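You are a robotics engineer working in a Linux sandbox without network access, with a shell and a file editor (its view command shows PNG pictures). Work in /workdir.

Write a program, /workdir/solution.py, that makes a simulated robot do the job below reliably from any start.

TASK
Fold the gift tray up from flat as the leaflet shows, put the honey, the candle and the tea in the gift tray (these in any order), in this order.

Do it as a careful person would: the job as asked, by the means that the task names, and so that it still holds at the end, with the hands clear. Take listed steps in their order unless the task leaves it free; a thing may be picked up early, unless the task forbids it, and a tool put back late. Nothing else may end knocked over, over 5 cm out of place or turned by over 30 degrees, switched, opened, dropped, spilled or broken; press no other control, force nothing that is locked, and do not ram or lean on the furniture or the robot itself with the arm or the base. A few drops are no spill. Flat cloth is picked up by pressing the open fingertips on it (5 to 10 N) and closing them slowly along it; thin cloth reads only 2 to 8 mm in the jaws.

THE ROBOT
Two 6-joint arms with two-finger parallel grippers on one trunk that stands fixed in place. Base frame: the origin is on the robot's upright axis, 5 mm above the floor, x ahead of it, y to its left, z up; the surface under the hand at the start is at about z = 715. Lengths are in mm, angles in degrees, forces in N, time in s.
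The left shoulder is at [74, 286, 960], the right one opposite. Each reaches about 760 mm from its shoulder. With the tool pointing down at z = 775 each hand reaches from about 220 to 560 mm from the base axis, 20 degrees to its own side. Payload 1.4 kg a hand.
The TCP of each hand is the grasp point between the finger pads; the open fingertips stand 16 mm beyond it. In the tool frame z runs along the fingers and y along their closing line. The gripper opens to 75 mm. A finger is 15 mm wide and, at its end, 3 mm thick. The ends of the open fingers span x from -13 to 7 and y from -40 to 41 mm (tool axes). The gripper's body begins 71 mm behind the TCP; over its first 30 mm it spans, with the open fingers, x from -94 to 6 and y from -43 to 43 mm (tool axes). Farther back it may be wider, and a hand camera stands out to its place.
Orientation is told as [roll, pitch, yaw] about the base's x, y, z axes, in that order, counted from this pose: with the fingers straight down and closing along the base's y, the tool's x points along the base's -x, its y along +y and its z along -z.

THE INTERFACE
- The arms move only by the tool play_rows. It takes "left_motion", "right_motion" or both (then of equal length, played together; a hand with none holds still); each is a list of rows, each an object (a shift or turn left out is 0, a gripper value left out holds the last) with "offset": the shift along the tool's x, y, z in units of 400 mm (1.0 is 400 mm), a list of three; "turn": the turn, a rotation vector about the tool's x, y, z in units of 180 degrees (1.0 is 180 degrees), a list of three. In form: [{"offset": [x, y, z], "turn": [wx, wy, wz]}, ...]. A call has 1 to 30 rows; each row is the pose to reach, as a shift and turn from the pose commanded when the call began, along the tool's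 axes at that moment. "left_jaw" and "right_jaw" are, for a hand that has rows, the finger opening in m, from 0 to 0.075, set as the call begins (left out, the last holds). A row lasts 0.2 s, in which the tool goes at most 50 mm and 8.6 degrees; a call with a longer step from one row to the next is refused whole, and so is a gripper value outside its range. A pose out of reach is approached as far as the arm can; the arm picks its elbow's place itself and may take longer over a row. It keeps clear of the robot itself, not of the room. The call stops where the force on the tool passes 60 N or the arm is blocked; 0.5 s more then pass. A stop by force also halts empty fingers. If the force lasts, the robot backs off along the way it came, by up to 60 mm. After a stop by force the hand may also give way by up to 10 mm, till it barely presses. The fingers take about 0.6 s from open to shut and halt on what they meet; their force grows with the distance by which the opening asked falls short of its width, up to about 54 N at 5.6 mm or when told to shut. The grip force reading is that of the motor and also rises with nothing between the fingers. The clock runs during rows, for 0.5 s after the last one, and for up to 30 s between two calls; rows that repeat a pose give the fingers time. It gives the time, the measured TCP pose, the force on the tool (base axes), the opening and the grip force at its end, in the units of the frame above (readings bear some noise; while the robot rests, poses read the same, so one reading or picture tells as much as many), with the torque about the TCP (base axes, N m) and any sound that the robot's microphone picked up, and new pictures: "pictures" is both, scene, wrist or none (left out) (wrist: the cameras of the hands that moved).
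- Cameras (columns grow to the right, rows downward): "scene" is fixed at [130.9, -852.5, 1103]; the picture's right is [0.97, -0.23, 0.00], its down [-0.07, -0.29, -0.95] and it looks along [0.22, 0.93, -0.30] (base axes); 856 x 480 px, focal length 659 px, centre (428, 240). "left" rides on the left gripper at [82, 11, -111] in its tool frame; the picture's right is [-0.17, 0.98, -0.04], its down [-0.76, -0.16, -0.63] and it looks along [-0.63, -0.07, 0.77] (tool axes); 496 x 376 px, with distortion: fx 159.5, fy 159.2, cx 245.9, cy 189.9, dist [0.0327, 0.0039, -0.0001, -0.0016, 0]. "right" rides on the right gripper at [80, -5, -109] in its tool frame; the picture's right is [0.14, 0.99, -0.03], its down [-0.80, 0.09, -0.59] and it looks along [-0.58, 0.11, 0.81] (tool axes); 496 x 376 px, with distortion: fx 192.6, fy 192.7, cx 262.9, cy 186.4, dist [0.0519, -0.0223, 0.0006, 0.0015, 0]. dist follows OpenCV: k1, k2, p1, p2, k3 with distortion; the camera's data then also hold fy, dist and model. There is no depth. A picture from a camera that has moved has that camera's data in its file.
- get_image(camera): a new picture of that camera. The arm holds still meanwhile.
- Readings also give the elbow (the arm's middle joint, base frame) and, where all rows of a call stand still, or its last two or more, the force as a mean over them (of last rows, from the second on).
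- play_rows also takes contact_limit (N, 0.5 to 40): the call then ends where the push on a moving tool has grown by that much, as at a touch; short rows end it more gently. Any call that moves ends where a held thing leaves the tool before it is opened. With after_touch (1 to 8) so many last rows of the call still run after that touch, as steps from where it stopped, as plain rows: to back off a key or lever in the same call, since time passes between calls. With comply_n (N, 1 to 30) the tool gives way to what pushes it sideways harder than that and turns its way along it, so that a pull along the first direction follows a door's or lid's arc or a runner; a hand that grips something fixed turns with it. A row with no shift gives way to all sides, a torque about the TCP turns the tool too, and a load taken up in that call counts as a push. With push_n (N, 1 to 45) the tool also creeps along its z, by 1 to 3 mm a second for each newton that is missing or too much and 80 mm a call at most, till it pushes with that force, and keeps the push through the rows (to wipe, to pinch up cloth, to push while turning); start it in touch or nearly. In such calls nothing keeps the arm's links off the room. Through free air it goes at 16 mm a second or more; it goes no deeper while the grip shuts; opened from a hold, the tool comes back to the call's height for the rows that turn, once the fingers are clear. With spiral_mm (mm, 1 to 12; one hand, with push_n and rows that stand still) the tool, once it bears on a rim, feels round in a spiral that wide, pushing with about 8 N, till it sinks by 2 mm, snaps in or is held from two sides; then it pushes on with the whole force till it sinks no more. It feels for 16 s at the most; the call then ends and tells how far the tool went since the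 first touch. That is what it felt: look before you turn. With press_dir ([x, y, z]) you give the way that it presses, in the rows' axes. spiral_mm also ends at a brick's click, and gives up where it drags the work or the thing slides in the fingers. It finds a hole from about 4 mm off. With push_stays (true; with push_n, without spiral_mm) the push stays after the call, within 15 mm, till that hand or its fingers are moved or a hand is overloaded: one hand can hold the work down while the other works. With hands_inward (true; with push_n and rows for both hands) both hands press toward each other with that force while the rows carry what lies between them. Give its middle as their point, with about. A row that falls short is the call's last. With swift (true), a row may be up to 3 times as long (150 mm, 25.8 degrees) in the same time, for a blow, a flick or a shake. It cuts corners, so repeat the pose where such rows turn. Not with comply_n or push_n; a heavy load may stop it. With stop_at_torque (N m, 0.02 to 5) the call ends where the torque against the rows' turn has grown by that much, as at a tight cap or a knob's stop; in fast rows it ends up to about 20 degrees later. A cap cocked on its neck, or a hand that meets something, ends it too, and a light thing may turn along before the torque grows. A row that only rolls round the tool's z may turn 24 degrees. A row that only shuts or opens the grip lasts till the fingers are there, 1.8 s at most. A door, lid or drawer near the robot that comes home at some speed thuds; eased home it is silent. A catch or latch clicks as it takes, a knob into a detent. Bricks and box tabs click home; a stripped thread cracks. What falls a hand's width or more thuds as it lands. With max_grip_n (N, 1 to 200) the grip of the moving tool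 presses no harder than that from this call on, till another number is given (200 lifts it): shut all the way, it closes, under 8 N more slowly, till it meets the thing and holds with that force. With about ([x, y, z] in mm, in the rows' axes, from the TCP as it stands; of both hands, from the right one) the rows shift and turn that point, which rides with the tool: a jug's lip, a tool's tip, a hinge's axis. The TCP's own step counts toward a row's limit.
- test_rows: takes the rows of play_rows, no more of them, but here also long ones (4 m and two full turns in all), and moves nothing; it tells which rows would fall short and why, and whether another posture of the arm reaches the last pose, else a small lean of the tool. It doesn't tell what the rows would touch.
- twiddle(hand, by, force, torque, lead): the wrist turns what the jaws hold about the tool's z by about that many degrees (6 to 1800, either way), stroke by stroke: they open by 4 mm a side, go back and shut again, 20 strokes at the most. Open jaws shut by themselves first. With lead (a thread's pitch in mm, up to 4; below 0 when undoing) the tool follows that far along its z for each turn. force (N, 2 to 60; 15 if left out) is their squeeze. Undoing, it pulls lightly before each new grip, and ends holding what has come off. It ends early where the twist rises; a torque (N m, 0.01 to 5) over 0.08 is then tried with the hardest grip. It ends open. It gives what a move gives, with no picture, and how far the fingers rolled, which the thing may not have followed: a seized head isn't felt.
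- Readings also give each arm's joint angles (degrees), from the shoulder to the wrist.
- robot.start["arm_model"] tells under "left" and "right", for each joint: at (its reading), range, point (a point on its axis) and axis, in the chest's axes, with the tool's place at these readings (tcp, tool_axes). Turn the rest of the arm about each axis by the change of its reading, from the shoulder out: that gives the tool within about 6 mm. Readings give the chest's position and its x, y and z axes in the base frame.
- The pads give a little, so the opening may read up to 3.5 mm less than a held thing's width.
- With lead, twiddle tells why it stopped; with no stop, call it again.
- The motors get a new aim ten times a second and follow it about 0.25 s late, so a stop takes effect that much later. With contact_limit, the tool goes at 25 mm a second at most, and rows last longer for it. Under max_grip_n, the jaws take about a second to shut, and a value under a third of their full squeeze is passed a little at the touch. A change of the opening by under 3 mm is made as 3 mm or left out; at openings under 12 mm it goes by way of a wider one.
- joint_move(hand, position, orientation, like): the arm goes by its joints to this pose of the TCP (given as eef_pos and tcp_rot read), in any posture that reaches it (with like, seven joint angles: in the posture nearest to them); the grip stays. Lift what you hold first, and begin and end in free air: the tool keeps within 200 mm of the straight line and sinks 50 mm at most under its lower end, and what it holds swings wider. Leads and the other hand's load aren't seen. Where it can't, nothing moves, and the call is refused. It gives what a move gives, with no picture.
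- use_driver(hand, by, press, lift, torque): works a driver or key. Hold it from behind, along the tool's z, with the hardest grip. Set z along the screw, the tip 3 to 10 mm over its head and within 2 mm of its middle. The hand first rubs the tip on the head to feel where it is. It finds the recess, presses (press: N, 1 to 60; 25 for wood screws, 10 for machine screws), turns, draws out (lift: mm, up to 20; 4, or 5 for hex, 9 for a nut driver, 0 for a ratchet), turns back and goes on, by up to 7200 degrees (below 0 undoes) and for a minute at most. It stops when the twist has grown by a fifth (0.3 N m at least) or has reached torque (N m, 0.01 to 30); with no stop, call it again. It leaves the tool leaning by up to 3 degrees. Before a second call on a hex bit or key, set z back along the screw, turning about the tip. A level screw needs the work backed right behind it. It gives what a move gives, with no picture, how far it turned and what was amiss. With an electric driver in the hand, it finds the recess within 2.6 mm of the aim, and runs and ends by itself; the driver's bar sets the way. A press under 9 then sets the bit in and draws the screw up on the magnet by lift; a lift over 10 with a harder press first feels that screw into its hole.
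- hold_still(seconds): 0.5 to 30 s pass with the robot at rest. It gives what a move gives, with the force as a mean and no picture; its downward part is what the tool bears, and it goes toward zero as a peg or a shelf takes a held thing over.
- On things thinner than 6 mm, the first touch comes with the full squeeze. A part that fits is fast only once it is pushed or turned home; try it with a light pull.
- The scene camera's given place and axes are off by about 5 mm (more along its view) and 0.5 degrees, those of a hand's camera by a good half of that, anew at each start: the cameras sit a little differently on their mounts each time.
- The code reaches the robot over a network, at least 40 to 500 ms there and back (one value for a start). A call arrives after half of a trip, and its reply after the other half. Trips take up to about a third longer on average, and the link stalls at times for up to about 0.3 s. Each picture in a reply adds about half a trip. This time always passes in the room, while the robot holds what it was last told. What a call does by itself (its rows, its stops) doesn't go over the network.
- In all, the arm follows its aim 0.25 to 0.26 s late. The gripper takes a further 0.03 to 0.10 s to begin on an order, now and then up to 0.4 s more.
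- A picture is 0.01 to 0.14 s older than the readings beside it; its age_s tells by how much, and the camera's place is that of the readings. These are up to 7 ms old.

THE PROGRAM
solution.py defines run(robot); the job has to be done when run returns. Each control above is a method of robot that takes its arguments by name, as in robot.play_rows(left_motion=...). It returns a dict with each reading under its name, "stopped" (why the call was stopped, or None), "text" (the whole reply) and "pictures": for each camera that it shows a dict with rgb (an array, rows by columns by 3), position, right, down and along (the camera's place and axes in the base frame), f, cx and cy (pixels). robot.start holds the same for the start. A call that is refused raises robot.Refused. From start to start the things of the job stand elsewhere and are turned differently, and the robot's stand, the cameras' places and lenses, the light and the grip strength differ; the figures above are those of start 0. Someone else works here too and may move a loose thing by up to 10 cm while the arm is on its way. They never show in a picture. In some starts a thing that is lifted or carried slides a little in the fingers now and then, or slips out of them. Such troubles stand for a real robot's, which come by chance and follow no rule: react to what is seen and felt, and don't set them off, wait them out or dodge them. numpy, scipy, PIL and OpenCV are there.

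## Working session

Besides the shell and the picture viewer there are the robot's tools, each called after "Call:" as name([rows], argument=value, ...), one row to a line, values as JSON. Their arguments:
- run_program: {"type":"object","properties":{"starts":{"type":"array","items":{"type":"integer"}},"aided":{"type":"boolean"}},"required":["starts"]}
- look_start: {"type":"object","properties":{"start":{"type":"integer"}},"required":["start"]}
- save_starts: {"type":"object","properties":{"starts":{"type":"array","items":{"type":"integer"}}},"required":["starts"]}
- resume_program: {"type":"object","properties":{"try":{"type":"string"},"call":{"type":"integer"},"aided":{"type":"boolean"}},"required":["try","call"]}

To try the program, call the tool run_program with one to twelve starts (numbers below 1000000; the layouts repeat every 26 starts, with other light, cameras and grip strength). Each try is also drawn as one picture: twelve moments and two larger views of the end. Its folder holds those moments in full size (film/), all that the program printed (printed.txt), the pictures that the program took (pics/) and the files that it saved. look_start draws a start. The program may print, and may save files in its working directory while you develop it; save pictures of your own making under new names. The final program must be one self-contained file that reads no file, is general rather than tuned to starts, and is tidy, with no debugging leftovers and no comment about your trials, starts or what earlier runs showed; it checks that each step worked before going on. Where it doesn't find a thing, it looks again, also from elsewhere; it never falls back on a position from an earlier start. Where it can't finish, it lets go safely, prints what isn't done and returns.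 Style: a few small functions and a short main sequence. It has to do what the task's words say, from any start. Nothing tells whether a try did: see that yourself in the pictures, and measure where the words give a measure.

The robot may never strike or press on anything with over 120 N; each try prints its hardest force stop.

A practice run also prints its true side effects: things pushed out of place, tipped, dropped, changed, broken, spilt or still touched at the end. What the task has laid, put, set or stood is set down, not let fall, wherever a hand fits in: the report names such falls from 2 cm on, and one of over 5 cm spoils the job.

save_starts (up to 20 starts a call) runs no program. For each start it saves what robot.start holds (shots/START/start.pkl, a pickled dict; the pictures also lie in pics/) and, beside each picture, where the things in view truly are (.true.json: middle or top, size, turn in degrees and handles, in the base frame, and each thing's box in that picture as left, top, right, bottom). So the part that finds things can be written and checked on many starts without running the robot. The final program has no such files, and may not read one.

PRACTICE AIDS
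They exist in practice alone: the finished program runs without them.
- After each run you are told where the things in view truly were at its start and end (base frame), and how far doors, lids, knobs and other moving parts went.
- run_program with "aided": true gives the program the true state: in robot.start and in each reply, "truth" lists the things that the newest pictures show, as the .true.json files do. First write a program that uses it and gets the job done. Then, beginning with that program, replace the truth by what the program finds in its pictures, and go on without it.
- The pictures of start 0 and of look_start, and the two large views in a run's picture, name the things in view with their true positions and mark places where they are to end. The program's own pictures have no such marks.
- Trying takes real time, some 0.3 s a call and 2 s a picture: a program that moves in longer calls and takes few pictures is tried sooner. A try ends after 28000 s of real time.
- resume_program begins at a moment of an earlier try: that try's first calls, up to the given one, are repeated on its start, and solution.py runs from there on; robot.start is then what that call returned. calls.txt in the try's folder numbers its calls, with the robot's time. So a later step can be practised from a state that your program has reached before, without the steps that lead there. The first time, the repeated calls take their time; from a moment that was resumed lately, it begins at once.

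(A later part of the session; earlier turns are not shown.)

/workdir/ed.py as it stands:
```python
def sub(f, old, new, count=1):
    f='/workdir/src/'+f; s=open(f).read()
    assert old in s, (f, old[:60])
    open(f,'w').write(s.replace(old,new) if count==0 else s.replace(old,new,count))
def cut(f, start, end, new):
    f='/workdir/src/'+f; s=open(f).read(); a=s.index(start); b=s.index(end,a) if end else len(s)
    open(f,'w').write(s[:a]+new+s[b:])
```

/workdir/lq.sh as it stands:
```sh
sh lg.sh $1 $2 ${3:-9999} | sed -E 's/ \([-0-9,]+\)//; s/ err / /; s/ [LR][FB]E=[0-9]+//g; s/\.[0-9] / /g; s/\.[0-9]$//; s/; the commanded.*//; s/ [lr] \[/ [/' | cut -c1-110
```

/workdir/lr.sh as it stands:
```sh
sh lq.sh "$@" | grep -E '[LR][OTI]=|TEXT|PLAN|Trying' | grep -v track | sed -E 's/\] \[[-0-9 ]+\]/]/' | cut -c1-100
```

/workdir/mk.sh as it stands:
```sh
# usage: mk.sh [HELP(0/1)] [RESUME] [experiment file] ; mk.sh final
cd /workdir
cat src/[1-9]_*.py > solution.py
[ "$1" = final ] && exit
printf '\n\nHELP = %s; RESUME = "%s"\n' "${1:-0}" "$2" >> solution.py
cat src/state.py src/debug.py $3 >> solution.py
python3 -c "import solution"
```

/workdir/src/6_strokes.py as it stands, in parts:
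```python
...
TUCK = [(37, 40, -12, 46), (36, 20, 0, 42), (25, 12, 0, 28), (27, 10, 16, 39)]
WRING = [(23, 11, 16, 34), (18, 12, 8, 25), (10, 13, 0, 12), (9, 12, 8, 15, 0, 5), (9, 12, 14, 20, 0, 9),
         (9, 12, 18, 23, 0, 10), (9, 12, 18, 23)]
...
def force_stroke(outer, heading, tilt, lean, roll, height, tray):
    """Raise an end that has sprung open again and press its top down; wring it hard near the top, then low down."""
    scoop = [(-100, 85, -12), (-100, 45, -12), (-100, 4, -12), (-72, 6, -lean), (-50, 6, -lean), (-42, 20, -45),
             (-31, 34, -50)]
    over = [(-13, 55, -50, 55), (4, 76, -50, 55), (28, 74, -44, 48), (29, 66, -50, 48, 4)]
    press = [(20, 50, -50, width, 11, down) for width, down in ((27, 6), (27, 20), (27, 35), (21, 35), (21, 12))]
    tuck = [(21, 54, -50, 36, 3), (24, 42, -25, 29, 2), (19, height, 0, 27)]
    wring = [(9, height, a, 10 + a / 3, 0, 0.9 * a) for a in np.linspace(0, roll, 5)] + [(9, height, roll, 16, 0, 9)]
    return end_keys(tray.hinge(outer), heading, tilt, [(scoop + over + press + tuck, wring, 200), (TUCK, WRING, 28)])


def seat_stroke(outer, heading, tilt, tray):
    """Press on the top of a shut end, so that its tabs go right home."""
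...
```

```bash
cd /workdir && sh lr.sh 130.65 654 670; python3 g14.py 122 | cut -c1-250 | head -20; python3 g15.py 122 | cut -c1-250 | head; cat g14.py
```

```text
 .662 [-1 -98 59] F [-3 4 2] w 0 g 41 RT=80 RI=98
#663 TEXT heard: click, click
 .664 [0 -98 59] F [-1 1 31] w 0 g 41 RO=90 RT=90 RI=90
 .666 [1 -100 67] F [-1 1 -1] w 0 g 42 RO=89 RT=89
122.43 L#383 x2 71/108 80/100 81/99 .. 82/96 | R#482 x2 79/99 80/99 83/96 .. 90/89 | seatL 82/96>91/87 | seatR 89/89>89/89
122.52 L#416 x2 70/109 81/99 83/96 .. 83/96 | R#497 x2 69/110 81/99 87/93 .. 85/93 | seatL 83/96>89/89 | seatR 85/93>89/89
122.53 L#454 x2 77/102 80/100 81/98 .. 81/97 | R#540 x2 77/103 80/99 81/98 .. 81/97 | seatL 81/97>95/85 | seatR 81/97>93/85
122.54 L#401 x2 71/108 84/96 92/88 .. 88/91 | R#477 x2 79/101 83/97 83/97 .. 82/96 | seatL 88/91>90/88 | seatR 82/96>91/88
122.55 L#401 x2 74/105 80/99 85/95 .. 84/94 | R#507 x2 71/108 80/99 82/98 .. 82/97 | seatL 84/94>95/85 | seatR 82/97>89/90
122.56 L#421 x2 69/110 80/100 87/93 .. 85/93 | R#499 x2 78/102 86/94 85/95 .. 84/95 | seatL 85/93>95/85 | seatR 84/95>88/90
122.57 L#446 x2 72/107 80/99 82/98 .. 82/96 | R#522 x2 75/104 80/99 82/98 .. 82/97 | seatL 82/96>93/85 | seatR 82/97>92/87
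122.58 L#436 x2 71/108 79/100 81/98 .. 81/97 | R#510 x2 74/105 81/99 82/97 .. 82/96 | seatL 81/97>93/85 | seatR 82/96>90/88
122.59 L#450 x2 79/101 81/98 84/96 .. 83/96 | R#534 x2 79/99 80/100 83/97 .. 88/90 | seatL 83/96>89/89 | seatR 88/90>90/88
122.60 L#649 x2 75/104 84/96 84/96 .. 83/95 | R#722 x2 70/109 79/100 87/93 .. 86/92 | seatL 83/95>92/87 | seatR 86/92>93/85
124.65 seatL 76/102>95/85 | L#462 x2 78/100 95/85 95/85 .. 95/85
124.67 L#414 x2 70/109 81/99 85/95 .. 84/94 | R#508 x2 78/102 80/100 82/98 .. 83/95 | seatL 84/94>95/85 | seatR 83/95>89/89
129.65 seatR 77/101>95/85 | R#652 x2 78/100 80/98 95/85 .. 95/85
130.65 seatR 69/108>70/107 | seatR 75/103>89/90 | R#663 x2 80/98 80/98 90/90 .. 89/90
122.56 #130 l [] #115 t246 PLAN 1.0 l wall ['front wall', 70, -90, 0, 40] |  .128 l [-95 72 1] err [-3 2 0] F [-2 -2 33] w 52.9 g 27.1 (37
124.65 #143 r [] #132 t258 PLAN 1.0 r wall ['front wall', -70, 90, 0, 40] |  .141 r [-82 -72 -2] err [ 0 -2 -1] F [ 0 -3 34] w 65.7 g 9.7 
import glob,re,sys
for f in sorted(glob.glob('runs/*/log.txt')):
    if int(f[5:8])<int(sys.argv[1]): continue
    L=open(f).read().split('\n'); side=None; out=[]
    def ang(l,s): 
        m=[re.search(r' %s%s=(-?\d+)'%(s,k),l) for k in 'TI']; return '/'.join(x.group(1) if x else '0' for x in m)
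    for i,l in enumerate(L):
        if 'PLAN' in l:
            m=re.search(r"(end|seat)_stroke \['(\w)",l); side=m.group(2).upper() if m else None; kind=m and m.group(1)
            if kind=='seat':
                seq=[]
                for k in L[i+1:]:
                    if 'PLAN' in k or 'STEP' in k: break
                    if k.startswith('   .'): seq.append(ang(k,side))
                if seq: out.append('seat%s %s>%s'%(side,seq[0],seq[-1]))
        if 'heard' in l and 'click' in l and side:
            seq=[ang(k,side) for k in L[i-2:i+14] if k.startswith('   .')]
            out.append('%s%s x%d %s'%(side,l.split()[0],l.count('click'),' '.join(seq[1:4]+['..']+seq[-1:])))
    if out: print(f[5:-8].replace('_start','.'),' | '.join(out))
```

```bash
cd /workdir && PYTHONPATH=. python3 - <<'E'
from ed import *
sub('6_strokes.py','(TUCK, WRING, 28)])\n\n\ndef seat','(TUCK, WRING, 45)])\n\n\ndef seat')
E
sh mk.sh final; python3 -c "import solution"; awk 'length>120' solution.py; wc -l solution.py; python3 -m pyflakes solution.py 2>&1 | head; rm -rf src_bak_0540; cp -r src src_bak_0625; head -30 solution.py
```

```text
1737 solution.py
python3.13: No module named pyflakes
"""Fold the gift tray up from flat, then put the honey, the candle and the tea in it.

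Lengths are in mm, angles in degrees and forces in N. A pose is a 4 x 4 matrix in the base frame.
"""
from contextlib import suppress
from functools import partial
from itertools import cycle, islice, product

import cv2
import numpy as np
from numpy.linalg import inv, norm
from scipy.optimize import least_squares
from scipy.spatial.distance import cdist
from scipy.spatial.transform import Rotation


class Setback(Exception):
    """A step did not go as planned: look again and try it anew."""


class GivenUp(Exception):
    """A step has failed too often."""


# ---------------------------------------------------------------- geometry

UP = np.array([0.0, 0.0, 1.0])
FINGERS_DOWN = np.diag([-1.0, 1.0, -1.0])
```

Call:
run_program(starts=[71,72,73,74,75,76,77,78,79,80])

```text
start 71: the program ran to its end; ended at 1425 s after 758 calls; force stops 0; side effects: none; picture: runs/131_start71/film.png
truly, at the start (base frame, mm): gift tray middle [295.0, 69.0, 715.0], turned -55.0 degrees; honey middle [145.0, 478.0, 742.0], turned 63.0 degrees; gift tray inside top [298.0, 71.0, 717.0], turned -55.0 degrees; candle middle [441.0, -131.0, 747.0], turned -107.0 degrees; tea middle [390.0, -208.0, 754.0], turned -89.0 degrees; gift tray left back ear middle [294.0, 227.0, 715.0], turned to 0.0 degrees (shut 90.0, open 0.0); gift tray back wall middle [371.0, 123.0, 715.0], turned to 0.0 degrees (shut 90.0, open 0.0); gift tray left outer wall middle [219.0, 175.0, 715.0], turned to 0.0 degrees (shut 90.0, open 0.0); gift tray right front ear middle [295.0, -90.0, 715.0], turned to 0.0 degrees (shut 90.0, open 0.0); gift tray left wall top middle [202.0, 199.0, 715.0], turned to 0.0 degrees (shut 90.0, open 0.0); leaflet middle [506.0, 347.0, 834.0],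 turned -48.0 degrees; gift tray front wall middle [219.0, 15.0, 715.0], turned to 0.0 degrees (shut 90.0, open 0.0); gift tray left inner wall middle [185.0, 223.0, 715.0], turned to 0.0 degrees (shut 90.0, open 0.0); gift tray right outer wall middle [370.0, -37.0, 715.0], turned to 0.0 degrees (shut 90.0, open 0.0); gift tray right wall top middle [387.0, -62.0, 715.0], turned to 0.0 degrees (shut 90.0, open 0.0); gift tray right inner wall middle [404.0, -85.0, 715.0], turned to 0.0 degrees (shut 90.0, open 0.0)
truly, at the end (base frame, mm): gift tray middle [386.0, 36.0, 715.0], turned -87.0 degrees; honey middle [361.0, -8.0, 745.0], turned 30.0 degrees; gift tray inside top [390.0, 37.0, 717.0], turned -87.0 degrees; candle middle [358.0, 89.0, 750.0], turned -179.0 degrees; tea middle [406.0, 34.0, 757.0], turned -72.0 degrees; leaflet middle [506.0, 347.0, 834.0], turned -48.0 degrees; gift tray left wall top middle [381.0, 136.0, 768.0], turned to 90.8 degrees (shut 90.0, open 0.0); gift tray left outer wall middle [381.0, 140.0, 742.0], turned to 89.5 degrees (shut 90.0, open 0.0); gift tray left inner wall middle [381.0, 133.0, 742.0], turned to 88.4 degrees (shut 90.0, open 0.0); gift tray right wall top middle [392.0, -64.0, 768.0], turned to 93.7 degrees (shut 90.0, open 0.0); gift tray right front ear middle [355.0, -66.0, 741.0], turned to 89.6 degrees (shut 90.0, open 0.0); gift tray right outer wall middle [392.0, -67.0, 742.0], turned to 89.5 degrees (shut 90.0, open 0.0); gift tray right inner wall middle [392.0, -60.0, 742.0], turned to 85.5 degrees (shut 90.0, open 0.0); gift tray front wall middle [320.0, 33.0, 742.0], turned to 90.0 degrees (shut 90.0, open 0.0); gift tray back wall middle [453.0, 40.0, 742.0], turned to 89.4 degrees (shut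 90.0, open 0.0)
truly, parts that move: gift tray left back ear turns from 90 (shut) to 0 (open) degrees: 0 at the start, -74.3 to 148.7 on the way, 89.6 at the end; gift tray back wall turns from 90 (shut) to 0 (open) degrees: 0 at the start, 0 to 159.6 on the way, 89.4 at the end; gift tray left outer wall turns from 90 (shut) to 0 (open) degrees: 0 at the start, 0 to 90.5 on the way, 89.5 at the end; gift tray right front ear turns from 90 (shut) to 0 (open) degrees: 0 at the start, -55.5 to 152.4 on the way, 89.6 at the end; gift tray left wall top turns from 90 (shut) to 0 (open) degrees: 0 at the start, 0 to 99.6 on the way, 90.8 at the end; gift tray front wall turns from 90 (shut) to 0 (open) degrees: 0 at the start, 0 to 153.8 on the way, 90 at the end; gift tray left inner wall turns from 90 (shut) to 0 (open) degrees: 0 at the start, -0.7 to 111.5 on the way, 88.4 at the end; gift tray right outer wall turns from 90 (shut) to 0 (open) degrees: 0 at the start, 0 to 90.5 on the way, 89.5 at the end
Done: the tray is folded and the honey, the candle and the tea are in it.

start 72: the program ran to its end; ended at 1218 s after 695 calls; force stops 0; side effects: none; picture: runs/131_start72/film.png
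truly, at the start (base frame, mm): gift tray middle [374.0, -103.0, 719.0], turned -99.0 degrees; honey middle [617.0, 187.0, 746.0], turned -144.0 degrees; gift tray inside top [378.0, -104.0, 721.0], turned -99.0 degrees; candle middle [409.0, -374.0, 754.0], turned 73.0 degrees; tea middle [491.0, -378.0, 758.0], turned 142.0 degrees; gift tray left front ear middle [304.0, 39.0, 719.0], turned to 0.0 degrees (shut 90.0, open 0.0); gift tray front wall middle [282.0, -88.0, 719.0], turned to 0.0 degrees (shut 90.0, open 0.0); gift tray left outer wall middle [395.0, 25.0, 719.0], turned to 0.0 degrees (shut 90.0, open 0.0); gift tray left wall top middle [400.0, 55.0, 719.0], turned to 0.0 degrees (shut 90.0, open 0.0); gift tray left inner wall middle [404.0, 84.0, 719.0], turned to 0.0 degrees (shut 90.0, open 0.0); gift tray left back ear middle [486.0, 10.0, 719.0], turned to 0.0 degrees (shut 90.0, open 0.0); gift tray right front ear middle [263.0, -216.0, 719.0], turned to 0.0 degrees (shut 90.0, open 0.0); gift tray back wall middle [466.0, -118.0, 719.0], turned to 0.0 degrees (shut 90.0, open 0.0); gift tray right outer wall middle [353.0, -231.0, 719.0], turned to 0.0 degrees (shut 90.0, open 0.0); gift tray right wall top middle [349.0, -261.0, 719.0], turned to 0.0 degrees (shut 90.0, open 0.0); gift tray right inner wall middle [344.0, -290.0, 719.0], turned to 0.0 degrees (shut 90.0, open 0.0)
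truly, at the end (base frame, mm): gift tray middle [379.0, -11.0, 719.0], turned -90.0 degrees; honey middle [348.0, -67.0, 749.0], turned 108.0 degrees; gift tray inside top [383.0, -11.0, 721.0], turned -90.0 degrees; candle middle [352.0, 41.0, 757.0], turned 22.0 degrees; tea middle [397.0, -20.0, 761.0], turned -75.0 degrees; gift tray right wall top middle [379.0, -111.0, 772.0], turned to 92.3 degrees (shut 90.0, open 0.0); gift tray right front ear middle [342.0, -111.0, 745.0], turned to 89.6 degrees (shut 90.0, open 0.0); gift tray right outer wall middle [379.0, -114.0, 746.0], turned to 89.5 degrees (shut 90.0, open 0.0); gift tray right inner wall middle [379.0, -107.0, 746.0], turned to 86.9 degrees (shut 90.0, open 0.0); gift tray left wall top middle [378.0, 89.0, 772.0], turned to 93.6 degrees (shut 90.0, open 0.0); gift tray left front ear middle [341.0, 89.0, 745.0], turned to 89.6 degrees (shut 90.0, open 0.0); gift tray left outer wall middle [378.0, 93.0, 746.0], turned to 89.5 degrees (shut 90.0, open 0.0); gift tray left inner wall middle [378.0, 85.0, 746.0], turned to 85.6 degrees (shut 90.0, open 0.0); gift tray front wall middle [312.0, -11.0, 746.0], turned to 89.4 degrees (shut 90.0, open 0.0); gift tray back wall middle [445.0, -11.0, 746.0], turned to 89.4 degrees (shut 90.0, open 0.0)
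truly, parts that move: gift tray left front ear turns from 90 (shut) to 0 (open) degrees: 0 at the start, -30.7 to 153.5 on the way, 89.6 at the end; gift tray front wall turns from 90 (shut) to 0 (open) degrees: 0 at the start, 0 to 147.5 on the way, 89.4 at the end; gift tray left outer wall turns from 90 (shut) to 0 (open) degrees: 0 at the start, 0 to 90.6 on the way, 89.5 at the end; gift tray left wall top turns from 90 (shut) to 0 (open) degrees: 0 at the start, 0 to 99.4 on the way, 93.6 at the end; gift tray left inner wall turns from 90 (shut) to 0 (open) degrees: 0 at the start, 0 to 112.6 on the way, 85.6 at the end; gift tray left back ear turns from 90 (shut) to 0 (open) degrees: 0 at the start, -55.1 to 148.2 on the way, 89.6 at the end; gift tray right front ear turns from 90 (shut) to 0 (open) degrees: 0 at the start, -30.7 to 153.1 on the way, 89.6 at the end; gift tray back wall turns from 90 (shut) to 0 (open) degrees: 0 at the start, 0 to 153.7 on the way, 89.4 at the end
Done: the tray is folded and the honey, the candle and the tea are in it.

start 73: the program ran to its end; ended at 1206 s after 683 calls; force stops 0; side effects: none; picture: runs/131_start73/film.png
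truly, at the start (base frame, mm): gift tray middle [351.0, -26.0, 726.0], turned -39.0 degrees; honey middle [417.0, 338.0, 755.0], turned 107.0 degrees; gift tray inside top [353.0, -23.0, 727.0], turned -39.0 degrees; candle middle [385.0, -353.0, 757.0], turned 103.0 degrees; tea middle [630.0, -248.0, 760.0], turned -32.0 degrees; gift tray right front ear middle [393.0, -179.0, 726.0], turned to 0.0 degrees (shut 90.0, open 0.0); gift tray left back ear middle [309.0, 127.0, 726.0], turned to 0.0 degrees (shut 90.0, open 0.0); gift tray left outer wall middle [250.0, 57.0, 726.0], turned to 0.0 degrees (shut 90.0, open 0.0); gift tray left wall top middle [227.0, 75.0, 726.0], turned to 0.0 degrees (shut 90.0, open 0.0); gift tray front wall middle [292.0, -98.0, 726.0], turned to 0.0 degrees (shut 90.0, open 0.0); gift tray left inner wall middle [204.0, 94.0, 726.0], turned to 0.0 degrees (shut 90.0, open 0.0); gift tray back wall middle [410.0, 47.0, 726.0], turned to 0.0 degrees (shut 90.0, open 0.0); gift tray right outer wall middle [452.0, -108.0, 726.0], turned to 0.0 degrees (shut 90.0, open 0.0); gift tray right wall top middle [475.0, -127.0, 726.0], turned to 0.0 degrees (shut 90.0, open 0.0); gift tray right inner wall middle [497.0, -145.0, 726.0], turned to 0.0 degrees (shut 90.0, open 0.0); gift tray left front ear middle [192.0, -15.0, 726.0], turned to 0.0 degrees (shut 90.0, open 0.0)
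truly, at the end (base frame, mm): gift tray middle [397.0, -1.0, 726.0], turned -87.0 degrees; honey middle [368.0, 52.0, 758.0], turned -31.0 degrees; gift tray inside top [401.0, -1.0, 727.0], turned -87.0 degrees; candle middle [369.0, -62.0, 760.0], turned 106.0 degrees; tea middle [415.0, 0.0, 762.0], turned 79.0 degrees; gift tray right wall top middle [403.0, -101.0, 778.0], turned to 92.7 degrees (shut 90.0, open 0.0); gift tray right front ear middle [366.0, -103.0, 751.0], turned to 89.6 degrees (shut 90.0, open 0.0); gift tray left wall top middle [391.0, 99.0, 779.0], turned to 90.1 degrees (shut 90.0, open 0.0); gift tray right outer wall middle [403.0, -104.0, 752.0], turned to 89.5 degrees (shut 90.0, open 0.0); gift tray left front ear middle [354.0, 97.0, 751.0], turned to 89.6 degrees (shut 90.0, open 0.0); gift tray right inner wall middle [403.0, -97.0, 752.0], turned to 86.5 degrees (shut 90.0, open 0.0); gift tray left outer wall middle [391.0, 102.0, 752.0], turned to 89.5 degrees (shut 90.0, open 0.0); gift tray left inner wall middle [392.0, 95.0, 753.0], turned to 89.1 degrees (shut 90.0, open 0.0); gift tray front wall middle [330.0, -5.0, 752.0], turned to 89.1 degrees (shut 90.0, open 0.0); gift tray back wall middle [464.0, 3.0, 752.0], turned to 89.4 degrees (shut 90.0, open 0.0); leaflet middle [645.0, 95.0, 844.0], turned -85.0 degrees
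truly, parts that move: gift tray right front ear turns from 90 (shut) to 0 (open) degrees: 0 at the start, -61 to 151.5 on the way, 89.6 at the end; gift tray left back ear turns from 90 (shut) to 0 (open) degrees: 0 at the start, -40.5 to 148.2 on the way, 89.6 at the end; gift tray left outer wall turns from 90 (shut) to 0 (open) degrees: 0 at the start, 0 to 90.6 on the way, 89.5 at the end; gift tray left wall top turns from 90 (shut) to 0 (open) degrees: 0 at the start, 0 to 99.6 on the way, 90.1 at the end; gift tray front wall turns from 90 (shut) to 0 (open) degrees: 0 at the start, 0 to 155.5 on the way, 89.1 at the end; gift tray left inner wall turns from 90 (shut) to 0 (open) degrees: 0 at the start, -0.1 to 118.9 on the way, 89.1 at the end; gift tray back wall turns from 90 (shut) to 0 (open) degrees: 0 at the start, 0 to 149.8 on the way, 89.4 at the end; gift tray right outer wall turns from 90 (shut) to 0 (open) degrees: 0 at the start, 0 to 90.5 on the way, 89.5 at the end
Trying again to put all three items in the tray: the honey has moved
Done: the tray is folded and the honey, the candle and the tea are in it.

start 74: the program ran to its end; ended at 1221 s after 661 calls; force stops 0; side effects: none; picture: runs/131_start74/film.png
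truly, at the start (base frame, mm): gift tray middle [429.0, -24.0, 718.0], turned 136.0 degrees; honey middle [355.0, 344.0, 745.0], turned 150.0 degrees; gift tray inside top [426.0, -27.0, 720.0], turned 136.0 degrees; candle middle [641.0, -230.0, 751.0], turned -44.0 degrees; tea middle [522.0, -316.0, 757.0], turned -163.0 degrees; gift tray right inner wall middle [294.0, 109.0, 718.0], turned to 0.0 degrees (shut 90.0, open 0.0); gift tray right wall top middle [315.0, 88.0, 718.0], turned to 0.0 degrees (shut 90.0, open 0.0); gift tray right outer wall middle [336.0, 67.0, 718.0], turned to 0.0 degrees (shut 90.0, open 0.0); gift tray right front ear middle [401.0, 132.0, 718.0], turned to 0.0 degrees (shut 90.0, open 0.0); gift tray right back ear middle [272.0, 1.0, 718.0], turned to 0.0 degrees (shut 90.0, open 0.0); gift tray front wall middle [494.0, 43.0, 718.0], turned to 0.0 degrees (shut 90.0, open 0.0); gift tray back wall middle [364.0, -90.0, 718.0], turned to 0.0 degrees (shut 90.0, open 0.0); gift tray left outer wall middle [522.0, -115.0, 718.0], turned to 0.0 degrees (shut 90.0, open 0.0); gift tray left front ear middle [586.0, -49.0, 718.0], turned to 0.0 degrees (shut 90.0, open 0.0); gift tray left back ear middle [457.0, -180.0, 718.0], turned to 0.0 degrees (shut 90.0, open 0.0); leaflet middle [694.0, 55.0, 837.0], turned -81.0 degrees
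truly, at the end (base frame, mm): gift tray middle [386.0, -6.0, 718.0], turned 82.0 degrees; honey middle [349.0, -65.0, 748.0], turned -10.0 degrees; gift tray inside top [382.0, -5.0, 720.0], turned 82.0 degrees; candle middle [363.0, 54.0, 754.0], turned 87.0 degrees; tea middle [408.0, -12.0, 760.0], turned -83.0 degrees; gift tray left wall top middle [373.0, -105.0, 771.0], turned to 90.2 degrees (shut 90.0, open 0.0); gift tray left outer wall middle [372.0, -108.0, 745.0], turned to 89.5 degrees (shut 90.0, open 0.0); gift tray left back ear middle [336.0, -100.0, 744.0], turned to 89.6 degrees (shut 90.0, open 0.0); gift tray left inner wall middle [373.0, -101.0, 745.0], turned to 89.0 degrees (shut 90.0, open 0.0); gift tray right wall top middle [400.0, 94.0, 771.0], turned to 89.3 degrees (shut 90.0, open 0.0); gift tray right back ear middle [363.0, 99.0, 744.0], turned to 89.6 degrees (shut 90.0, open 0.0); gift tray right outer wall middle [400.0, 97.0, 745.0], turned to 89.5 degrees (shut 90.0, open 0.0); gift tray right inner wall middle [399.0, 90.0, 745.0], turned to 89.9 degrees (shut 90.0, open 0.0); gift tray back wall middle [320.0, 3.0, 745.0], turned to 89.4 degrees (shut 90.0, open 0.0); gift tray front wall middle [453.0, -15.0, 745.0], turned to 89.4 degrees (shut 90.0, open 0.0)
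truly, parts that move: gift tray right inner wall turns from 90 (shut) to 0 (open) degrees: 0 at the start, -0.1 to 120.2 on the way, 89.9 at the end; gift tray right wall top turns from 90 (shut) to 0 (open) degrees: 0 at the start, 0 to 99.5 on the way, 89.3 at the end; gift tray right outer wall turns from 90 (shut) to 0 (open) degrees: 0 at the start, 0 to 90.5 on the way, 89.5 at the end; gift tray right front ear turns from 90 (shut) to 0 (open) degrees: 0 at the start, -52.8 to 148.6 on the way, 89.6 at the end; gift tray right back ear turns from 90 (shut) to 0 (open) degrees: 0 at the start, -70 to 151.5 on the way, 89.6 at the end; gift tray front wall turns from 90 (shut) to 0 (open) degrees: 0 at the start, 0 to 153 on the way, 89.4 at the end; gift tray back wall turns from 90 (shut) to 0 (open) degrees: 0 at the start, 0 to 158.3 on the way, 89.4 at the end; gift tray left outer wall turns from 90 (shut) to 0 (open) degrees: 0 at the start, 0 to 90.5 on the way, 89.5 at the end
Done: the tray is folded and the honey, the candle and the tea are in it.

start 75: the program ran to its end; ended at 1411 s after 831 calls; force stops 1, the hardest at 60 N; side effects: none; picture: runs/131_start75/film.png
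truly, at the start (base frame, mm): gift tray middle [418.0, -181.0, 728.0], turned 130.0 degrees; honey middle [537.0, 47.0, 755.0], turned -29.0 degrees; gift tray inside top [415.0, -184.0, 729.0], turned 130.0 degrees; candle middle [271.0, -395.0, 764.0], turned 133.0 degrees; tea middle [454.0, -455.0, 766.0], turned 142.0 degrees; gift tray right inner wall middle [296.0, -37.0, 728.0], turned to 0.0 degrees (shut 90.0, open 0.0); gift tray right wall top middle [315.0, -60.0, 728.0], turned to 0.0 degrees (shut 90.0, open 0.0); gift tray right outer wall middle [334.0, -82.0, 728.0], turned to 0.0 degrees (shut 90.0, open 0.0); gift tray right front ear middle [404.0, -23.0, 728.0], turned to 0.0 degrees (shut 90.0, open 0.0); gift tray left back ear middle [432.0, -340.0, 728.0], turned to 0.0 degrees (shut 90.0, open 0.0); gift tray back wall middle [347.0, -242.0, 728.0], turned to 0.0 degrees (shut 90.0, open 0.0); gift tray right back ear middle [264.0, -142.0, 728.0], turned to 0.0 degrees (shut 90.0, open 0.0); gift tray left outer wall middle [502.0, -280.0, 728.0], turned to 0.0 degrees (shut 90.0, open 0.0); gift tray left wall top middle [522.0, -303.0, 728.0], turned to 0.0 degrees (shut 90.0, open 0.0); gift tray left inner wall middle [541.0, -326.0, 728.0], turned to 0.0 degrees (shut 90.0, open 0.0); gift tray front wall middle [489.0, -121.0, 728.0], turned to 0.0 degrees (shut 90.0, open 0.0)
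truly, at the end (base frame, mm): gift tray middle [388.0, -2.0, 728.0], turned 93.0 degrees; honey middle [359.0, 53.0, 758.0], turned -170.0 degrees; gift tray inside top [384.0, -3.0, 729.0], turned 93.0 degrees; candle middle [367.0, -61.0, 767.0], turned 152.0 degrees; tea middle [409.0, -1.0, 769.0], turned -72.0 degrees; gift tray right wall top middle [383.0, 98.0, 781.0], turned to 90.7 degrees (shut 90.0, open 0.0); gift tray right back ear middle [346.0, 96.0, 753.0], turned to 89.6 degrees (shut 90.0, open 0.0); gift tray right outer wall middle [382.0, 101.0, 754.0], turned to 89.5 degrees (shut 90.0, open 0.0); gift tray left wall top middle [394.0, -102.0, 781.0], turned to 93.6 degrees (shut 90.0, open 0.0); gift tray right inner wall middle [383.0, 94.0, 755.0], turned to 88.5 degrees (shut 90.0, open 0.0); gift tray left back ear middle [356.0, -104.0, 753.0], turned to 89.6 degrees (shut 90.0, open 0.0); gift tray left outer wall middle [394.0, -106.0, 754.0], turned to 89.5 degrees (shut 90.0, open 0.0); gift tray left inner wall middle [393.0, -99.0, 754.0], turned to 85.6 degrees (shut 90.0, open 0.0); gift tray left front ear middle [431.0, -100.0, 753.0], turned to 89.6 degrees (shut 90.0, open 0.0); gift tray back wall middle [321.0, -6.0, 754.0], turned to 89.4 degrees (shut 90.0, open 0.0); gift tray front wall middle [455.0, 1.0, 754.0], turned to 89.4 degrees (shut 90.0, open 0.0)
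truly, parts that move: gift tray right inner wall turns from 90 (shut) to 0 (open) degrees: 0 at the start, 0 to 111.4 on the way, 88.5 at the end; gift tray right wall top turns from 90 (shut) to 0 (open) degrees: 0 at the start, 0 to 98.2 on the way, 90.7 at the end; gift tray right outer wall turns from 90 (shut) to 0 (open) degrees: 0 at the start, 0 to 90.5 on the way, 89.5 at the end; gift tray right front ear turns from 90 (shut) to 0 (open) degrees: 0 at the start, -25.7 to 151.9 on the way, 89.6 at the end; gift tray left back ear turns from 90 (shut) to 0 (open) degrees: 0 at the start, -10.3 to 152.1 on the way, 89.6 at the end; gift tray back wall turns from 90 (shut) to 0 (open) degrees: 0 at the start, 0 to 139.6 on the way, 89.4 at the end; gift tray right back ear turns from 90 (shut) to 0 (open) degrees: 0 at the start, -10.3 to 155.7 on the way, 89.6 at the end; gift tray left outer wall turns from 90 (shut) to 0 (open) degrees: 0 at the start, 0 to 90.5 on the way, 89.5 at the end
Trying again to fold the front wall: stopped in row 3 (right hand): the force on the tool passed its limit at 60 N (the readings are from after the stop); the commanded pose is now the measured one
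Trying again to fold the back wall: the tray has moved
Trying again to put all three items in the tray: stopped in row 7 (left hand): the held thing left the tool; the commanded pose is now the measured one
Done: the tray is folded and the honey, the candle and the tea are in it.

start 76: the program ran to its end; ended at 789 s after 357 calls; force stops 0; side effects: none; picture: runs/131_start76/film.png
truly, at the start (base frame, mm): gift tray middle [474.0, -68.0, 731.0], turned -85.0 degrees; honey middle [364.0, 234.0, 761.0], turned -4.0 degrees; gift tray inside top [478.0, -67.0, 732.0], turned -85.0 degrees; candle middle [730.0, -282.0, 764.0], turned 67.0 degrees; tea middle [376.0, -318.0, 769.0], turned -57.0 degrees; gift tray left front ear middle [371.0, 53.0, 731.0], turned to 0.0 degrees (shut 90.0, open 0.0); gift tray front wall middle [381.0, -76.0, 731.0], turned to 0.0 degrees (shut 90.0, open 0.0); gift tray right front ear middle [394.0, -205.0, 731.0], turned to 0.0 degrees (shut 90.0, open 0.0); gift tray left outer wall middle [463.0, 62.0, 731.0], turned to 0.0 degrees (shut 90.0, open 0.0); gift tray left wall top middle [460.0, 91.0, 731.0], turned to 0.0 degrees (shut 90.0, open 0.0); gift tray left inner wall middle [457.0, 121.0, 731.0], turned to 0.0 degrees (shut 90.0, open 0.0); gift tray right wall top middle [489.0, -227.0, 731.0], turned to 0.0 degrees (shut 90.0, open 0.0); gift tray right inner wall middle [491.0, -256.0, 731.0], turned to 0.0 degrees (shut 90.0, open 0.0); gift tray right outer wall middle [486.0, -197.0, 731.0], turned to 0.0 degrees (shut 90.0, open 0.0); gift tray left back ear middle [554.0, 69.0, 731.0], turned to 0.0 degrees (shut 90.0, open 0.0); gift tray right back ear middle [577.0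, -189.0, 731.0], turned to 0.0 degrees (shut 90.0, open 0.0)
truly, at the end (base frame, mm): gift tray middle [369.0, -48.0, 731.0], turned -91.0 degrees; honey middle [364.0, 234.0, 761.0], turned -4.0 degrees; gift tray inside top [373.0, -48.0, 732.0], turned -91.0 degrees; candle middle [730.0, -282.0, 764.0], turned 67.0 degrees; tea middle [376.0, -318.0, 769.0], turned -57.0 degrees; gift tray right inner wall middle [364.0, -237.0, 731.0], turned to -0.0 degrees (shut 90.0, open 0.0); gift tray right front ear middle [286.0, -172.0, 756.0], turned to -28.4 degrees (shut 90.0, open 0.0); gift tray right wall top middle [365.0, -208.0, 731.0], turned to -0.0 degrees (shut 90.0, open 0.0); gift tray right outer wall middle [366.0, -178.0, 731.0], turned to 0.0 degrees (shut 90.0, open 0.0); gift tray right back ear middle [444.0, -177.0, 756.0], turned to -21.4 degrees (shut 90.0, open 0.0); gift tray left inner wall middle [373.0, 141.0, 731.0], turned to -0.0 degrees (shut 90.0, open 0.0); gift tray left front ear middle [290.0, 79.0, 756.0], turned to -31.0 degrees (shut 90.0, open 0.0); gift tray left wall top middle [372.0, 112.0, 731.0], turned to -0.0 degrees (shut 90.0, open 0.0); gift tray left outer wall middle [372.0, 82.0, 731.0], turned to 0.1 degrees (shut 90.0, open 0.0); gift tray front wall middle [302.0, -46.0, 758.0], turned to 90.3 degrees (shut 90.0, open 0.0); gift tray left back ear middle [450.0, 78.0, 756.0], turned to -21.4 degrees (shut 90.0, open 0.0)
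truly, parts that move: gift tray left front ear turns from 90 (shut) to 0 (open) degrees: 0 at the start, -59.7 to 0.1 on the way, -31 at the end; gift tray front wall turns from 90 (shut) to 0 (open) degrees: 0 at the start, 0 to 155.1 on the way, 90.3 at the end; gift tray right front ear turns from 90 (shut) to 0 (open) degrees: 0 at the start, -54.5 to 0.2 on the way, -28.4 at the end; gift tray left outer wall turns from 90 (shut) to 0 (open) degrees: 0 at the start, 0 to 1 on the way, 0.1 at the end; gift tray left wall top turns from 90 (shut) to 0 (open) degrees: 0 at the start, 0 to 0 on the way, -0 at the end; gift tray left inner wall turns from 90 (shut) to 0 (open) degrees: 0 at the start, 0 to 0 on the way, -0 at the end; gift tray right wall top turns from 90 (shut) to 0 (open) degrees: 0 at the start, 0 to 0 on the way, -0 at the end; gift tray right inner wall turns from 90 (shut) to 0 (open) degrees: 0 at the start, 0 to 0 on the way, -0 at the end
Trying again to fold the left front ear: the tray does not look as expected
Trying again to fold the left front ear: the tray does not look as expected
Trying again to fold the left front ear: the tray does not look as expected
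Trying again to fold the left front ear: the tray does not look as expected
Trying again to fold the left front ear: the tray does not look as expected
Not done: could not fold the left front ear; the steps after it are left undone.

start 77: the program ran to its end; ended at 1330 s after 648 calls; force stops 0; side effects: none; picture: runs/131_start77/film.png
truly, at the start (base frame, mm): gift tray middle [416.0, -82.0, 717.0], turned -97.0 degrees; honey middle [543.0, 363.0, 746.0], turned 72.0 degrees; gift tray inside top [420.0, -82.0, 718.0], turned -97.0 degrees; candle middle [591.0, -423.0, 749.0], turned -9.0 degrees; tea middle [265.0, -357.0, 752.0], turned -104.0 degrees; gift tray left front ear middle [340.0, 58.0, 717.0], turned to 0.0 degrees (shut 90.0, open 0.0); gift tray right front ear middle [309.0, -199.0, 717.0], turned to 0.0 degrees (shut 90.0, open 0.0); gift tray front wall middle [323.0, -70.0, 717.0], turned to 0.0 degrees (shut 90.0, open 0.0); gift tray right wall top middle [396.0, -240.0, 717.0], turned to 0.0 degrees (shut 90.0, open 0.0); gift tray right inner wall middle [393.0, -269.0, 717.0], turned to 0.0 degrees (shut 90.0, open 0.0); gift tray right outer wall middle [400.0, -211.0, 717.0], turned to 0.0 degrees (shut 90.0, open 0.0); gift tray left outer wall middle [431.0, 47.0, 717.0], turned to 0.0 degrees (shut 90.0, open 0.0); gift tray left wall top middle [435.0, 77.0, 717.0], turned to 0.0 degrees (shut 90.0, open 0.0); gift tray left inner wall middle [438.0, 106.0, 717.0], turned to 0.0 degrees (shut 90.0, open 0.0); gift tray right back ear middle [491.0, -221.0, 717.0], turned to 0.0 degrees (shut 90.0, open 0.0); gift tray left back ear middle [522.0, 36.0, 717.0], turned to 0.0 degrees (shut 90.0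, open 0.0)
truly, at the end (base frame, mm): gift tray middle [371.0, -51.0, 717.0], turned -82.0 degrees; honey middle [353.0, -107.0, 749.0], turned -155.0 degrees; gift tray inside top [375.0, -51.0, 718.0], turned -82.0 degrees; candle middle [344.0, -4.0, 752.0], turned -28.0 degrees; tea middle [389.0, -48.0, 755.0], turned -51.0 degrees; gift tray right wall top middle [385.0, -151.0, 769.0], turned to 93.7 degrees (shut 90.0, open 0.0); gift tray right front ear middle [348.0, -156.0, 742.0], turned to 89.6 degrees (shut 90.0, open 0.0); gift tray right outer wall middle [385.0, -154.0, 743.0], turned to 89.5 degrees (shut 90.0, open 0.0); gift tray right inner wall middle [384.0, -147.0, 743.0], turned to 85.5 degrees (shut 90.0, open 0.0); gift tray front wall middle [304.0, -61.0, 743.0], turned to 89.4 degrees (shut 90.0, open 0.0); gift tray left wall top middle [357.0, 48.0, 770.0], turned to 93.6 degrees (shut 90.0, open 0.0); gift tray left outer wall middle [356.0, 51.0, 743.0], turned to 89.5 degrees (shut 90.0, open 0.0); gift tray left front ear middle [320.0, 42.0, 742.0], turned to 89.6 degrees (shut 90.0, open 0.0); gift tray left inner wall middle [357.0, 44.0, 743.0], turned to 85.6 degrees (shut 90.0, open 0.0); gift tray back wall middle [437.0, -42.0, 743.0], turned to 89.4 degrees (shut 90.0, open 0.0); leaflet middle [673.0, -133.0, 835.0], turned -96.0 degrees
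truly, parts that move: gift tray left front ear turns from 90 (shut) to 0 (open) degrees: 0 at the start, -57.4 to 152.9 on the way, 89.6 at the end; gift tray right front ear turns from 90 (shut) to 0 (open) degrees: 0 at the start, -54.6 to 153.4 on the way, 89.6 at the end; gift tray front wall turns from 90 (shut) to 0 (open) degrees: 0 at the start, 0 to 154.3 on the way, 89.4 at the end; gift tray right wall top turns from 90 (shut) to 0 (open) degrees: 0 at the start, 0 to 99.9 on the way, 93.7 at the end; gift tray right inner wall turns from 90 (shut) to 0 (open) degrees: 0 at the start, -0.2 to 119.2 on the way, 85.5 at the end; gift tray right outer wall turns from 90 (shut) to 0 (open) degrees: 0 at the start, 0 to 90.5 on the way, 89.5 at the end; gift tray left outer wall turns from 90 (shut) to 0 (open) degrees: 0 at the start, 0 to 90.5 on the way, 89.5 at the end; gift tray left wall top turns from 90 (shut) to 0 (open) degrees: 0 at the start, 0 to 99.7 on the way, 93.6 at the end
Done: the tray is folded and the honey, the candle and the tea are in it.

start 78: the program ran to its end; ended at 1208 s after 724 calls; force stops 0; side effects: none; picture: runs/131_start78/film.png
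truly, at the start (base frame, mm): gift tray middle [276.0, -35.0, 717.0], turned -84.0 degrees; honey middle [377.0, 306.0, 744.0], turned 10.0 degrees; gift tray inside top [280.0, -34.0, 718.0], turned -84.0 degrees; candle middle [443.0, -270.0, 750.0], turned 9.0 degrees; tea middle [383.0, -327.0, 751.0], turned 41.0 degrees; gift tray right inner wall middle [295.0, -223.0, 717.0], turned to 0.0 degrees (shut 90.0, open 0.0); gift tray right wall top middle [292.0, -194.0, 717.0], turned to 0.0 degrees (shut 90.0, open 0.0); gift tray right outer wall middle [289.0, -164.0, 717.0], turned to 0.0 degrees (shut 90.0, open 0.0); gift tray right back ear middle [381.0, -154.0, 717.0], turned to 0.0 degrees (shut 90.0, open 0.0); gift tray left outer wall middle [263.0, 95.0, 717.0], turned to 0.0 degrees (shut 90.0, open 0.0); gift tray right front ear middle [198.0, -173.0, 717.0], turned to 0.0 degrees (shut 90.0, open 0.0); gift tray left wall top middle [260.0, 124.0, 717.0], turned to 0.0 degrees (shut 90.0, open 0.0); gift tray left back ear middle [355.0, 103.0, 717.0], turned to 0.0 degrees (shut 90.0, open 0.0); gift tray left front ear middle [172.0, 85.0, 717.0], turned to 0.0 degrees (shut 90.0, open 0.0); gift tray left inner wall middle [257.0, 154.0, 717.0], turned to 0.0 degrees (shut 90.0, open 0.0); gift tray back wall middle [369.0, -25.0, 717.0], turned to 0.0 degrees (shut 90.0, open 0.0)
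truly, at the end (base frame, mm): gift tray middle [361.0, -19.0, 717.0], turned -89.0 degrees; honey middle [335.0, 35.0, 747.0], turned -56.0 degrees; gift tray inside top [365.0, -19.0, 718.0], turned -89.0 degrees; candle middle [337.0, -73.0, 753.0], turned 19.0 degrees; tea middle [386.0, -21.0, 754.0], turned 0.0 degrees; gift tray right wall top middle [362.0, -120.0, 769.0], turned to 93.8 degrees (shut 90.0, open 0.0); gift tray right outer wall middle [362.0, -123.0, 743.0], turned to 89.5 degrees (shut 90.0, open 0.0); gift tray right inner wall middle [362.0, -116.0, 743.0], turned to 85.4 degrees (shut 90.0, open 0.0); gift tray left wall top middle [360.0, 81.0, 770.0], turned to 91.8 degrees (shut 90.0, open 0.0); gift tray left outer wall middle [360.0, 84.0, 743.0], turned to 89.5 degrees (shut 90.0, open 0.0); gift tray left inner wall middle [360.0, 77.0, 743.0], turned to 87.5 degrees (shut 90.0, open 0.0); leaflet middle [567.0, 114.0, 835.0], turned -77.0 degrees; gift tray front wall middle [295.0, -20.0, 743.0], turned to 89.4 degrees (shut 90.0, open 0.0); gift tray back wall middle [428.0, -19.0, 743.0], turned to 89.4 degrees (shut 90.0, open 0.0)
truly, parts that move: gift tray right inner wall turns from 90 (shut) to 0 (open) degrees: 0 at the start, -0.3 to 109.4 on the way, 85.4 at the end; gift tray right wall top turns from 90 (shut) to 0 (open) degrees: 0 at the start, 0 to 99.7 on the way, 93.8 at the end; gift tray right outer wall turns from 90 (shut) to 0 (open) degrees: 0 at the start, 0 to 90.6 on the way, 89.5 at the end; gift tray right back ear turns from 90 (shut) to 0 (open) degrees: 0 at the start, -53.9 to 144.4 on the way, 89.6 at the end; gift tray left outer wall turns from 90 (shut) to 0 (open) degrees: 0 at the start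, 0 to 90.6 on the way, 89.5 at the end; gift tray right front ear turns from 90 (shut) to 0 (open) degrees: 0 at the start, -37.8 to 157.2 on the way, 89.6 at the end; gift tray left wall top turns from 90 (shut) to 0 (open) degrees: 0 at the start, 0 to 99.4 on the way, 91.8 at the end; gift tray left back ear turns from 90 (shut) to 0 (open) degrees: 0 at the start, -53.9 to 147.5 on the way, 89.6 at the end
Trying again to put all three items in the tray: stopped in row 8 (right hand): the held thing left the tool; the commanded pose is now the measured one
Done: the tray is folded and the honey, the candle and the tea are in it.

start 79: the program ran to its end; ended at 1441 s after 749 calls; force stops 0; side effects: gift tea broken; picture: runs/131_start79/film.png
truly, at the start (base frame, mm): gift tray middle [331.0, 6.0, 728.0], turned -126.0 degrees; honey middle [536.0, 274.0, 757.0], turned 123.0 degrees; gift tray inside top [334.0, 3.0, 729.0], turned -126.0 degrees; candle middle [203.0, -351.0, 762.0], turned 82.0 degrees; tea middle [441.0, -353.0, 762.0], turned 138.0 degrees; gift tray right back ear middle [328.0, -153.0, 728.0], turned to 0.0 degrees (shut 90.0, open 0.0); gift tray front wall middle [256.0, 61.0, 728.0], turned to 0.0 degrees (shut 90.0, open 0.0); gift tray right wall top middle [236.0, -123.0, 728.0], turned to 0.0 degrees (shut 90.0, open 0.0); gift tray right outer wall middle [254.0, -99.0, 728.0], turned to 0.0 degrees (shut 90.0, open 0.0); gift tray right inner wall middle [219.0, -147.0, 728.0], turned to 0.0 degrees (shut 90.0, open 0.0); gift tray left front ear middle [333.0, 164.0, 728.0], turned to 0.0 degrees (shut 90.0, open 0.0); gift tray back wall middle [406.0, -50.0, 728.0], turned to 0.0 degrees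 (shut 90.0, open 0.0); gift tray right front ear middle [180.0, -44.0, 728.0], turned to 0.0 degrees (shut 90.0, open 0.0); gift tray left outer wall middle [408.0, 110.0, 728.0], turned to 0.0 degrees (shut 90.0, open 0.0); gift tray left wall top middle [425.0, 134.0, 728.0], turned to 0.0 degrees (shut 90.0, open 0.0); gift tray left inner wall middle [443.0, 158.0, 728.0], turned to 0.0 degrees (shut 90.0, open 0.0)
truly, at the end (base frame, mm): gift tray middle [363.0, -10.0, 728.0], turned -84.0 degrees; honey middle [342.0, -64.0, 760.0], turned -125.0 degrees; gift tray inside top [367.0, -9.0, 729.0], turned -84.0 degrees; candle middle [332.0, 43.0, 765.0], turned 36.0 degrees; tea middle [383.0, -6.0, 765.0], turned -174.0 degrees; gift tray left wall top middle [352.0, 90.0, 780.0], turned to 93.6 degrees (shut 90.0, open 0.0); gift tray right wall top middle [373.0, -110.0, 780.0], turned to 93.6 degrees (shut 90.0, open 0.0); gift tray left outer wall middle [352.0, 93.0, 754.0], turned to 89.5 degrees (shut 90.0, open 0.0); gift tray right front ear middle [336.0, -113.0, 753.0], turned to 89.6 degrees (shut 90.0, open 0.0); gift tray left front ear middle [315.0, 86.0, 753.0], turned to 89.6 degrees (shut 90.0, open 0.0); gift tray left inner wall middle [353.0, 86.0, 754.0], turned to 85.6 degrees (shut 90.0, open 0.0); gift tray right outer wall middle [373.0, -113.0, 754.0], turned to 89.5 degrees (shut 90.0, open 0.0); gift tray right inner wall middle [373.0, -106.0, 754.0], turned to 85.6 degrees (shut 90.0, open 0.0); gift tray front wall middle [296.0, -17.0, 754.0], turned to 89.4 degrees (shut 90.0, open 0.0); gift tray back wall middle [429.0, -3.0, 754.0], turned to 89.4 degrees (shut 90.0, open 0.0)
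truly, parts that move: gift tray right back ear turns from 90 (shut) to 0 (open) degrees: 0 at the start, -56.8 to 146.9 on the way, 89.6 at the end; gift tray front wall turns from 90 (shut) to 0 (open) degrees: 0 at the start, 0 to 158.5 on the way, 89.4 at the end; gift tray right wall top turns from 90 (shut) to 0 (open) degrees: 0 at the start, 0 to 99.8 on the way, 93.6 at the end; gift tray right outer wall turns from 90 (shut) to 0 (open) degrees: 0 at the start, 0 to 90.5 on the way, 89.5 at the end; gift tray right inner wall turns from 90 (shut) to 0 (open) degrees: 0 at the start, -0.2 to 119.5 on the way, 85.6 at the end; gift tray left front ear turns from 90 (shut) to 0 (open) degrees: 0 at the start, -70.6 to 150.5 on the way, 89.6 at the end; gift tray back wall turns from 90 (shut) to 0 (open) degrees: 0 at the start, 0 to 154.2 on the way, 89.4 at the end; gift tray right front ear turns from 90 (shut) to 0 (open) degrees: 0 at the start, -70.6 to 153.6 on the way, 89.6 at the end
Trying again to put all three items in the tray: the tea is not in the jaws
Done: the tray is folded and the honey, the candle and the tea are in it.

start 80: the program ran to its end; ended at 1146 s after 648 calls; force stops 0; side effects: none; picture: runs/131_start80/film.png
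truly, at the start (base frame, mm): gift tray middle [343.0, -14.0, 728.0], turned -92.0 degrees; honey middle [445.0, 285.0, 755.0], turned 118.0 degrees; gift tray inside top [347.0, -14.0, 729.0], turned -92.0 degrees; candle middle [506.0, -313.0, 760.0], turned -24.0 degrees; tea middle [322.0, -303.0, 766.0], turned -93.0 degrees; gift tray left outer wall middle [347.0, 116.0, 728.0], turned to 0.0 degrees (shut 90.0, open 0.0); gift tray left wall top middle [347.0, 146.0, 728.0], turned to 0.0 degrees (shut 90.0, open 0.0); gift tray right inner wall middle [338.0, -203.0, 728.0], turned to 0.0 degrees (shut 90.0, open 0.0); gift tray left front ear middle [255.0, 118.0, 728.0], turned to 0.0 degrees (shut 90.0, open 0.0); gift tray left inner wall middle [348.0, 175.0, 728.0], turned to 0.0 degrees (shut 90.0, open 0.0); gift tray right wall top middle [339.0, -174.0, 728.0], turned to 0.0 degrees (shut 90.0, open 0.0); gift tray left back ear middle [438.0, 113.0, 728.0], turned to 0.0 degrees (shut 90.0, open 0.0); gift tray right outer wall middle [339.0, -144.0, 728.0], turned to 0.0 degrees (shut 90.0, open 0.0); gift tray front wall middle [250.0, -11.0, 728.0], turned to 0.0 degrees (shut 90.0, open 0.0); gift tray right back ear middle [431.0, -146.0, 728.0], turned to 0.0 degrees (shut 90.0, open 0.0); gift tray right front ear middle [248.0, -141.0, 728.0], turned to 0.0 degrees (shut 90.0, open 0.0)
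truly, at the end (base frame, mm): gift tray middle [366.0, 10.0, 728.0], turned -87.0 degrees; honey middle [336.0, 64.0, 757.0], turned 62.0 degrees; gift tray inside top [370.0, 10.0, 729.0], turned -87.0 degrees; candle middle [345.0, -45.0, 763.0], turned 15.0 degrees; tea middle [388.0, 10.0, 769.0], turned 108.0 degrees; gift tray left wall top middle [361.0, 110.0, 781.0], turned to 90.5 degrees (shut 90.0, open 0.0); gift tray left outer wall middle [360.0, 113.0, 754.0], turned to 89.5 degrees (shut 90.0, open 0.0); gift tray left inner wall middle [361.0, 106.0, 755.0], turned to 88.7 degrees (shut 90.0, open 0.0); gift tray right wall top middle [372.0, -90.0, 781.0], turned to 93.6 degrees (shut 90.0, open 0.0); gift tray right outer wall middle [373.0, -94.0, 754.0], turned to 89.5 degrees (shut 90.0, open 0.0); gift tray right inner wall middle [372.0, -87.0, 754.0], turned to 85.6 degrees (shut 90.0, open 0.0); gift tray front wall middle [300.0, 6.0, 754.0], turned to 89.4 degrees (shut 90.0, open 0.0); gift tray back wall middle [433.0, 14.0, 754.0], turned to 89.4 degrees (shut 90.0, open 0.0)
truly, parts that move: gift tray left outer wall turns from 90 (shut) to 0 (open) degrees: 0 at the start, 0 to 90.6 on the way, 89.5 at the end; gift tray left wall top turns from 90 (shut) to 0 (open) degrees: 0 at the start, 0 to 99.7 on the way, 90.5 at the end; gift tray right inner wall turns from 90 (shut) to 0 (open) degrees: 0 at the start, -0.2 to 119.9 on the way, 85.6 at the end; gift tray left front ear turns from 90 (shut) to 0 (open) degrees: 0 at the start, -72.5 to 150 on the way, 89.6 at the end; gift tray left inner wall turns from 90 (shut) to 0 (open) degrees: 0 at the start, -1.3 to 120 on the way, 88.7 at the end; gift tray right wall top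 turns from 90 (shut) to 0 (open) degrees: 0 at the start, 0 to 100.1 on the way, 93.6 at the end; gift tray left back ear turns from 90 (shut) to 0 (open) degrees: 0 at the start, -49.6 to 149.3 on the way, 89.6 at the end; gift tray right outer wall turns from 90 (shut) to 0 (open) degrees: 0 at the start, 0 to 90.5 on the way, 89.5 at the end
Done: the tray is folded and the honey, the candle and the tea are in it.
```

```bash
cd /workdir; ls runs/131_start76/ runs/131_start76/pics | tr '\n' ' ' | cut -c1-1500; echo; tail -3 runs/131_start79/calls.txt | cut -c1-300; sh mk.sh 0
```

```text
runs/131_start76/: calls.txt film film.png pics printed.txt solution.py  runs/131_start76/pics: 000_left.json 000_left.png 000_right.json 000_right.png 000_scene.json 000_scene.png 013_left.json 013_left.png 014_scene.json 014_scene.png 018_left.json 018_left.png 020_left.json 020_left.png 023_left.json 023_left.png 025_left.json 025_left.png 028_left.json 028_left.png 030_left.json 030_left.png 033_left.json 033_left.png 037_right.json 037_right.png 040_right.json 040_right.png 042_right.json 042_right.png 045_right.json 045_right.png 047_right.json 047_right.png 050_right.json 050_right.png 053_right.json 053_right.png 054_scene.json 054_scene.png 057_right.json 057_right.png 079_right.json 079_right.png 082_right.json 082_right.png 099_right.json 099_right.png 101_right.json 101_right.png 117_right.json 117_right.png 119_right.json 119_right.png 137_right.json 137_right.png 141_left.json 141_left.png 155_left.json 155_left.png 159_right.json 159_right.png 179_right.json 179_right.png 181_right.json 181_right.png 200_right.json 200_right.png 202_right.json 202_right.png 220_right.json 220_right.png 222_right.json 222_right.png 240_right.json 240_right.png 243_left.json 243_left.png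 255_right.json 255_right.png 271_right.json 271_right.png 278_right.json 278_right.png 288_left.json 288_left.png 304_left.json 304_left.png 309_right.json 309_right.png 320_left.json 320_left.png 327_left.json 327_left.png 330_right.json 330_right.png 341_left.json 341_left.png 348_left.json 348

747 1435.4 s get_image
748 1436.1 s get_image
749 1440.7 s play_rows
```

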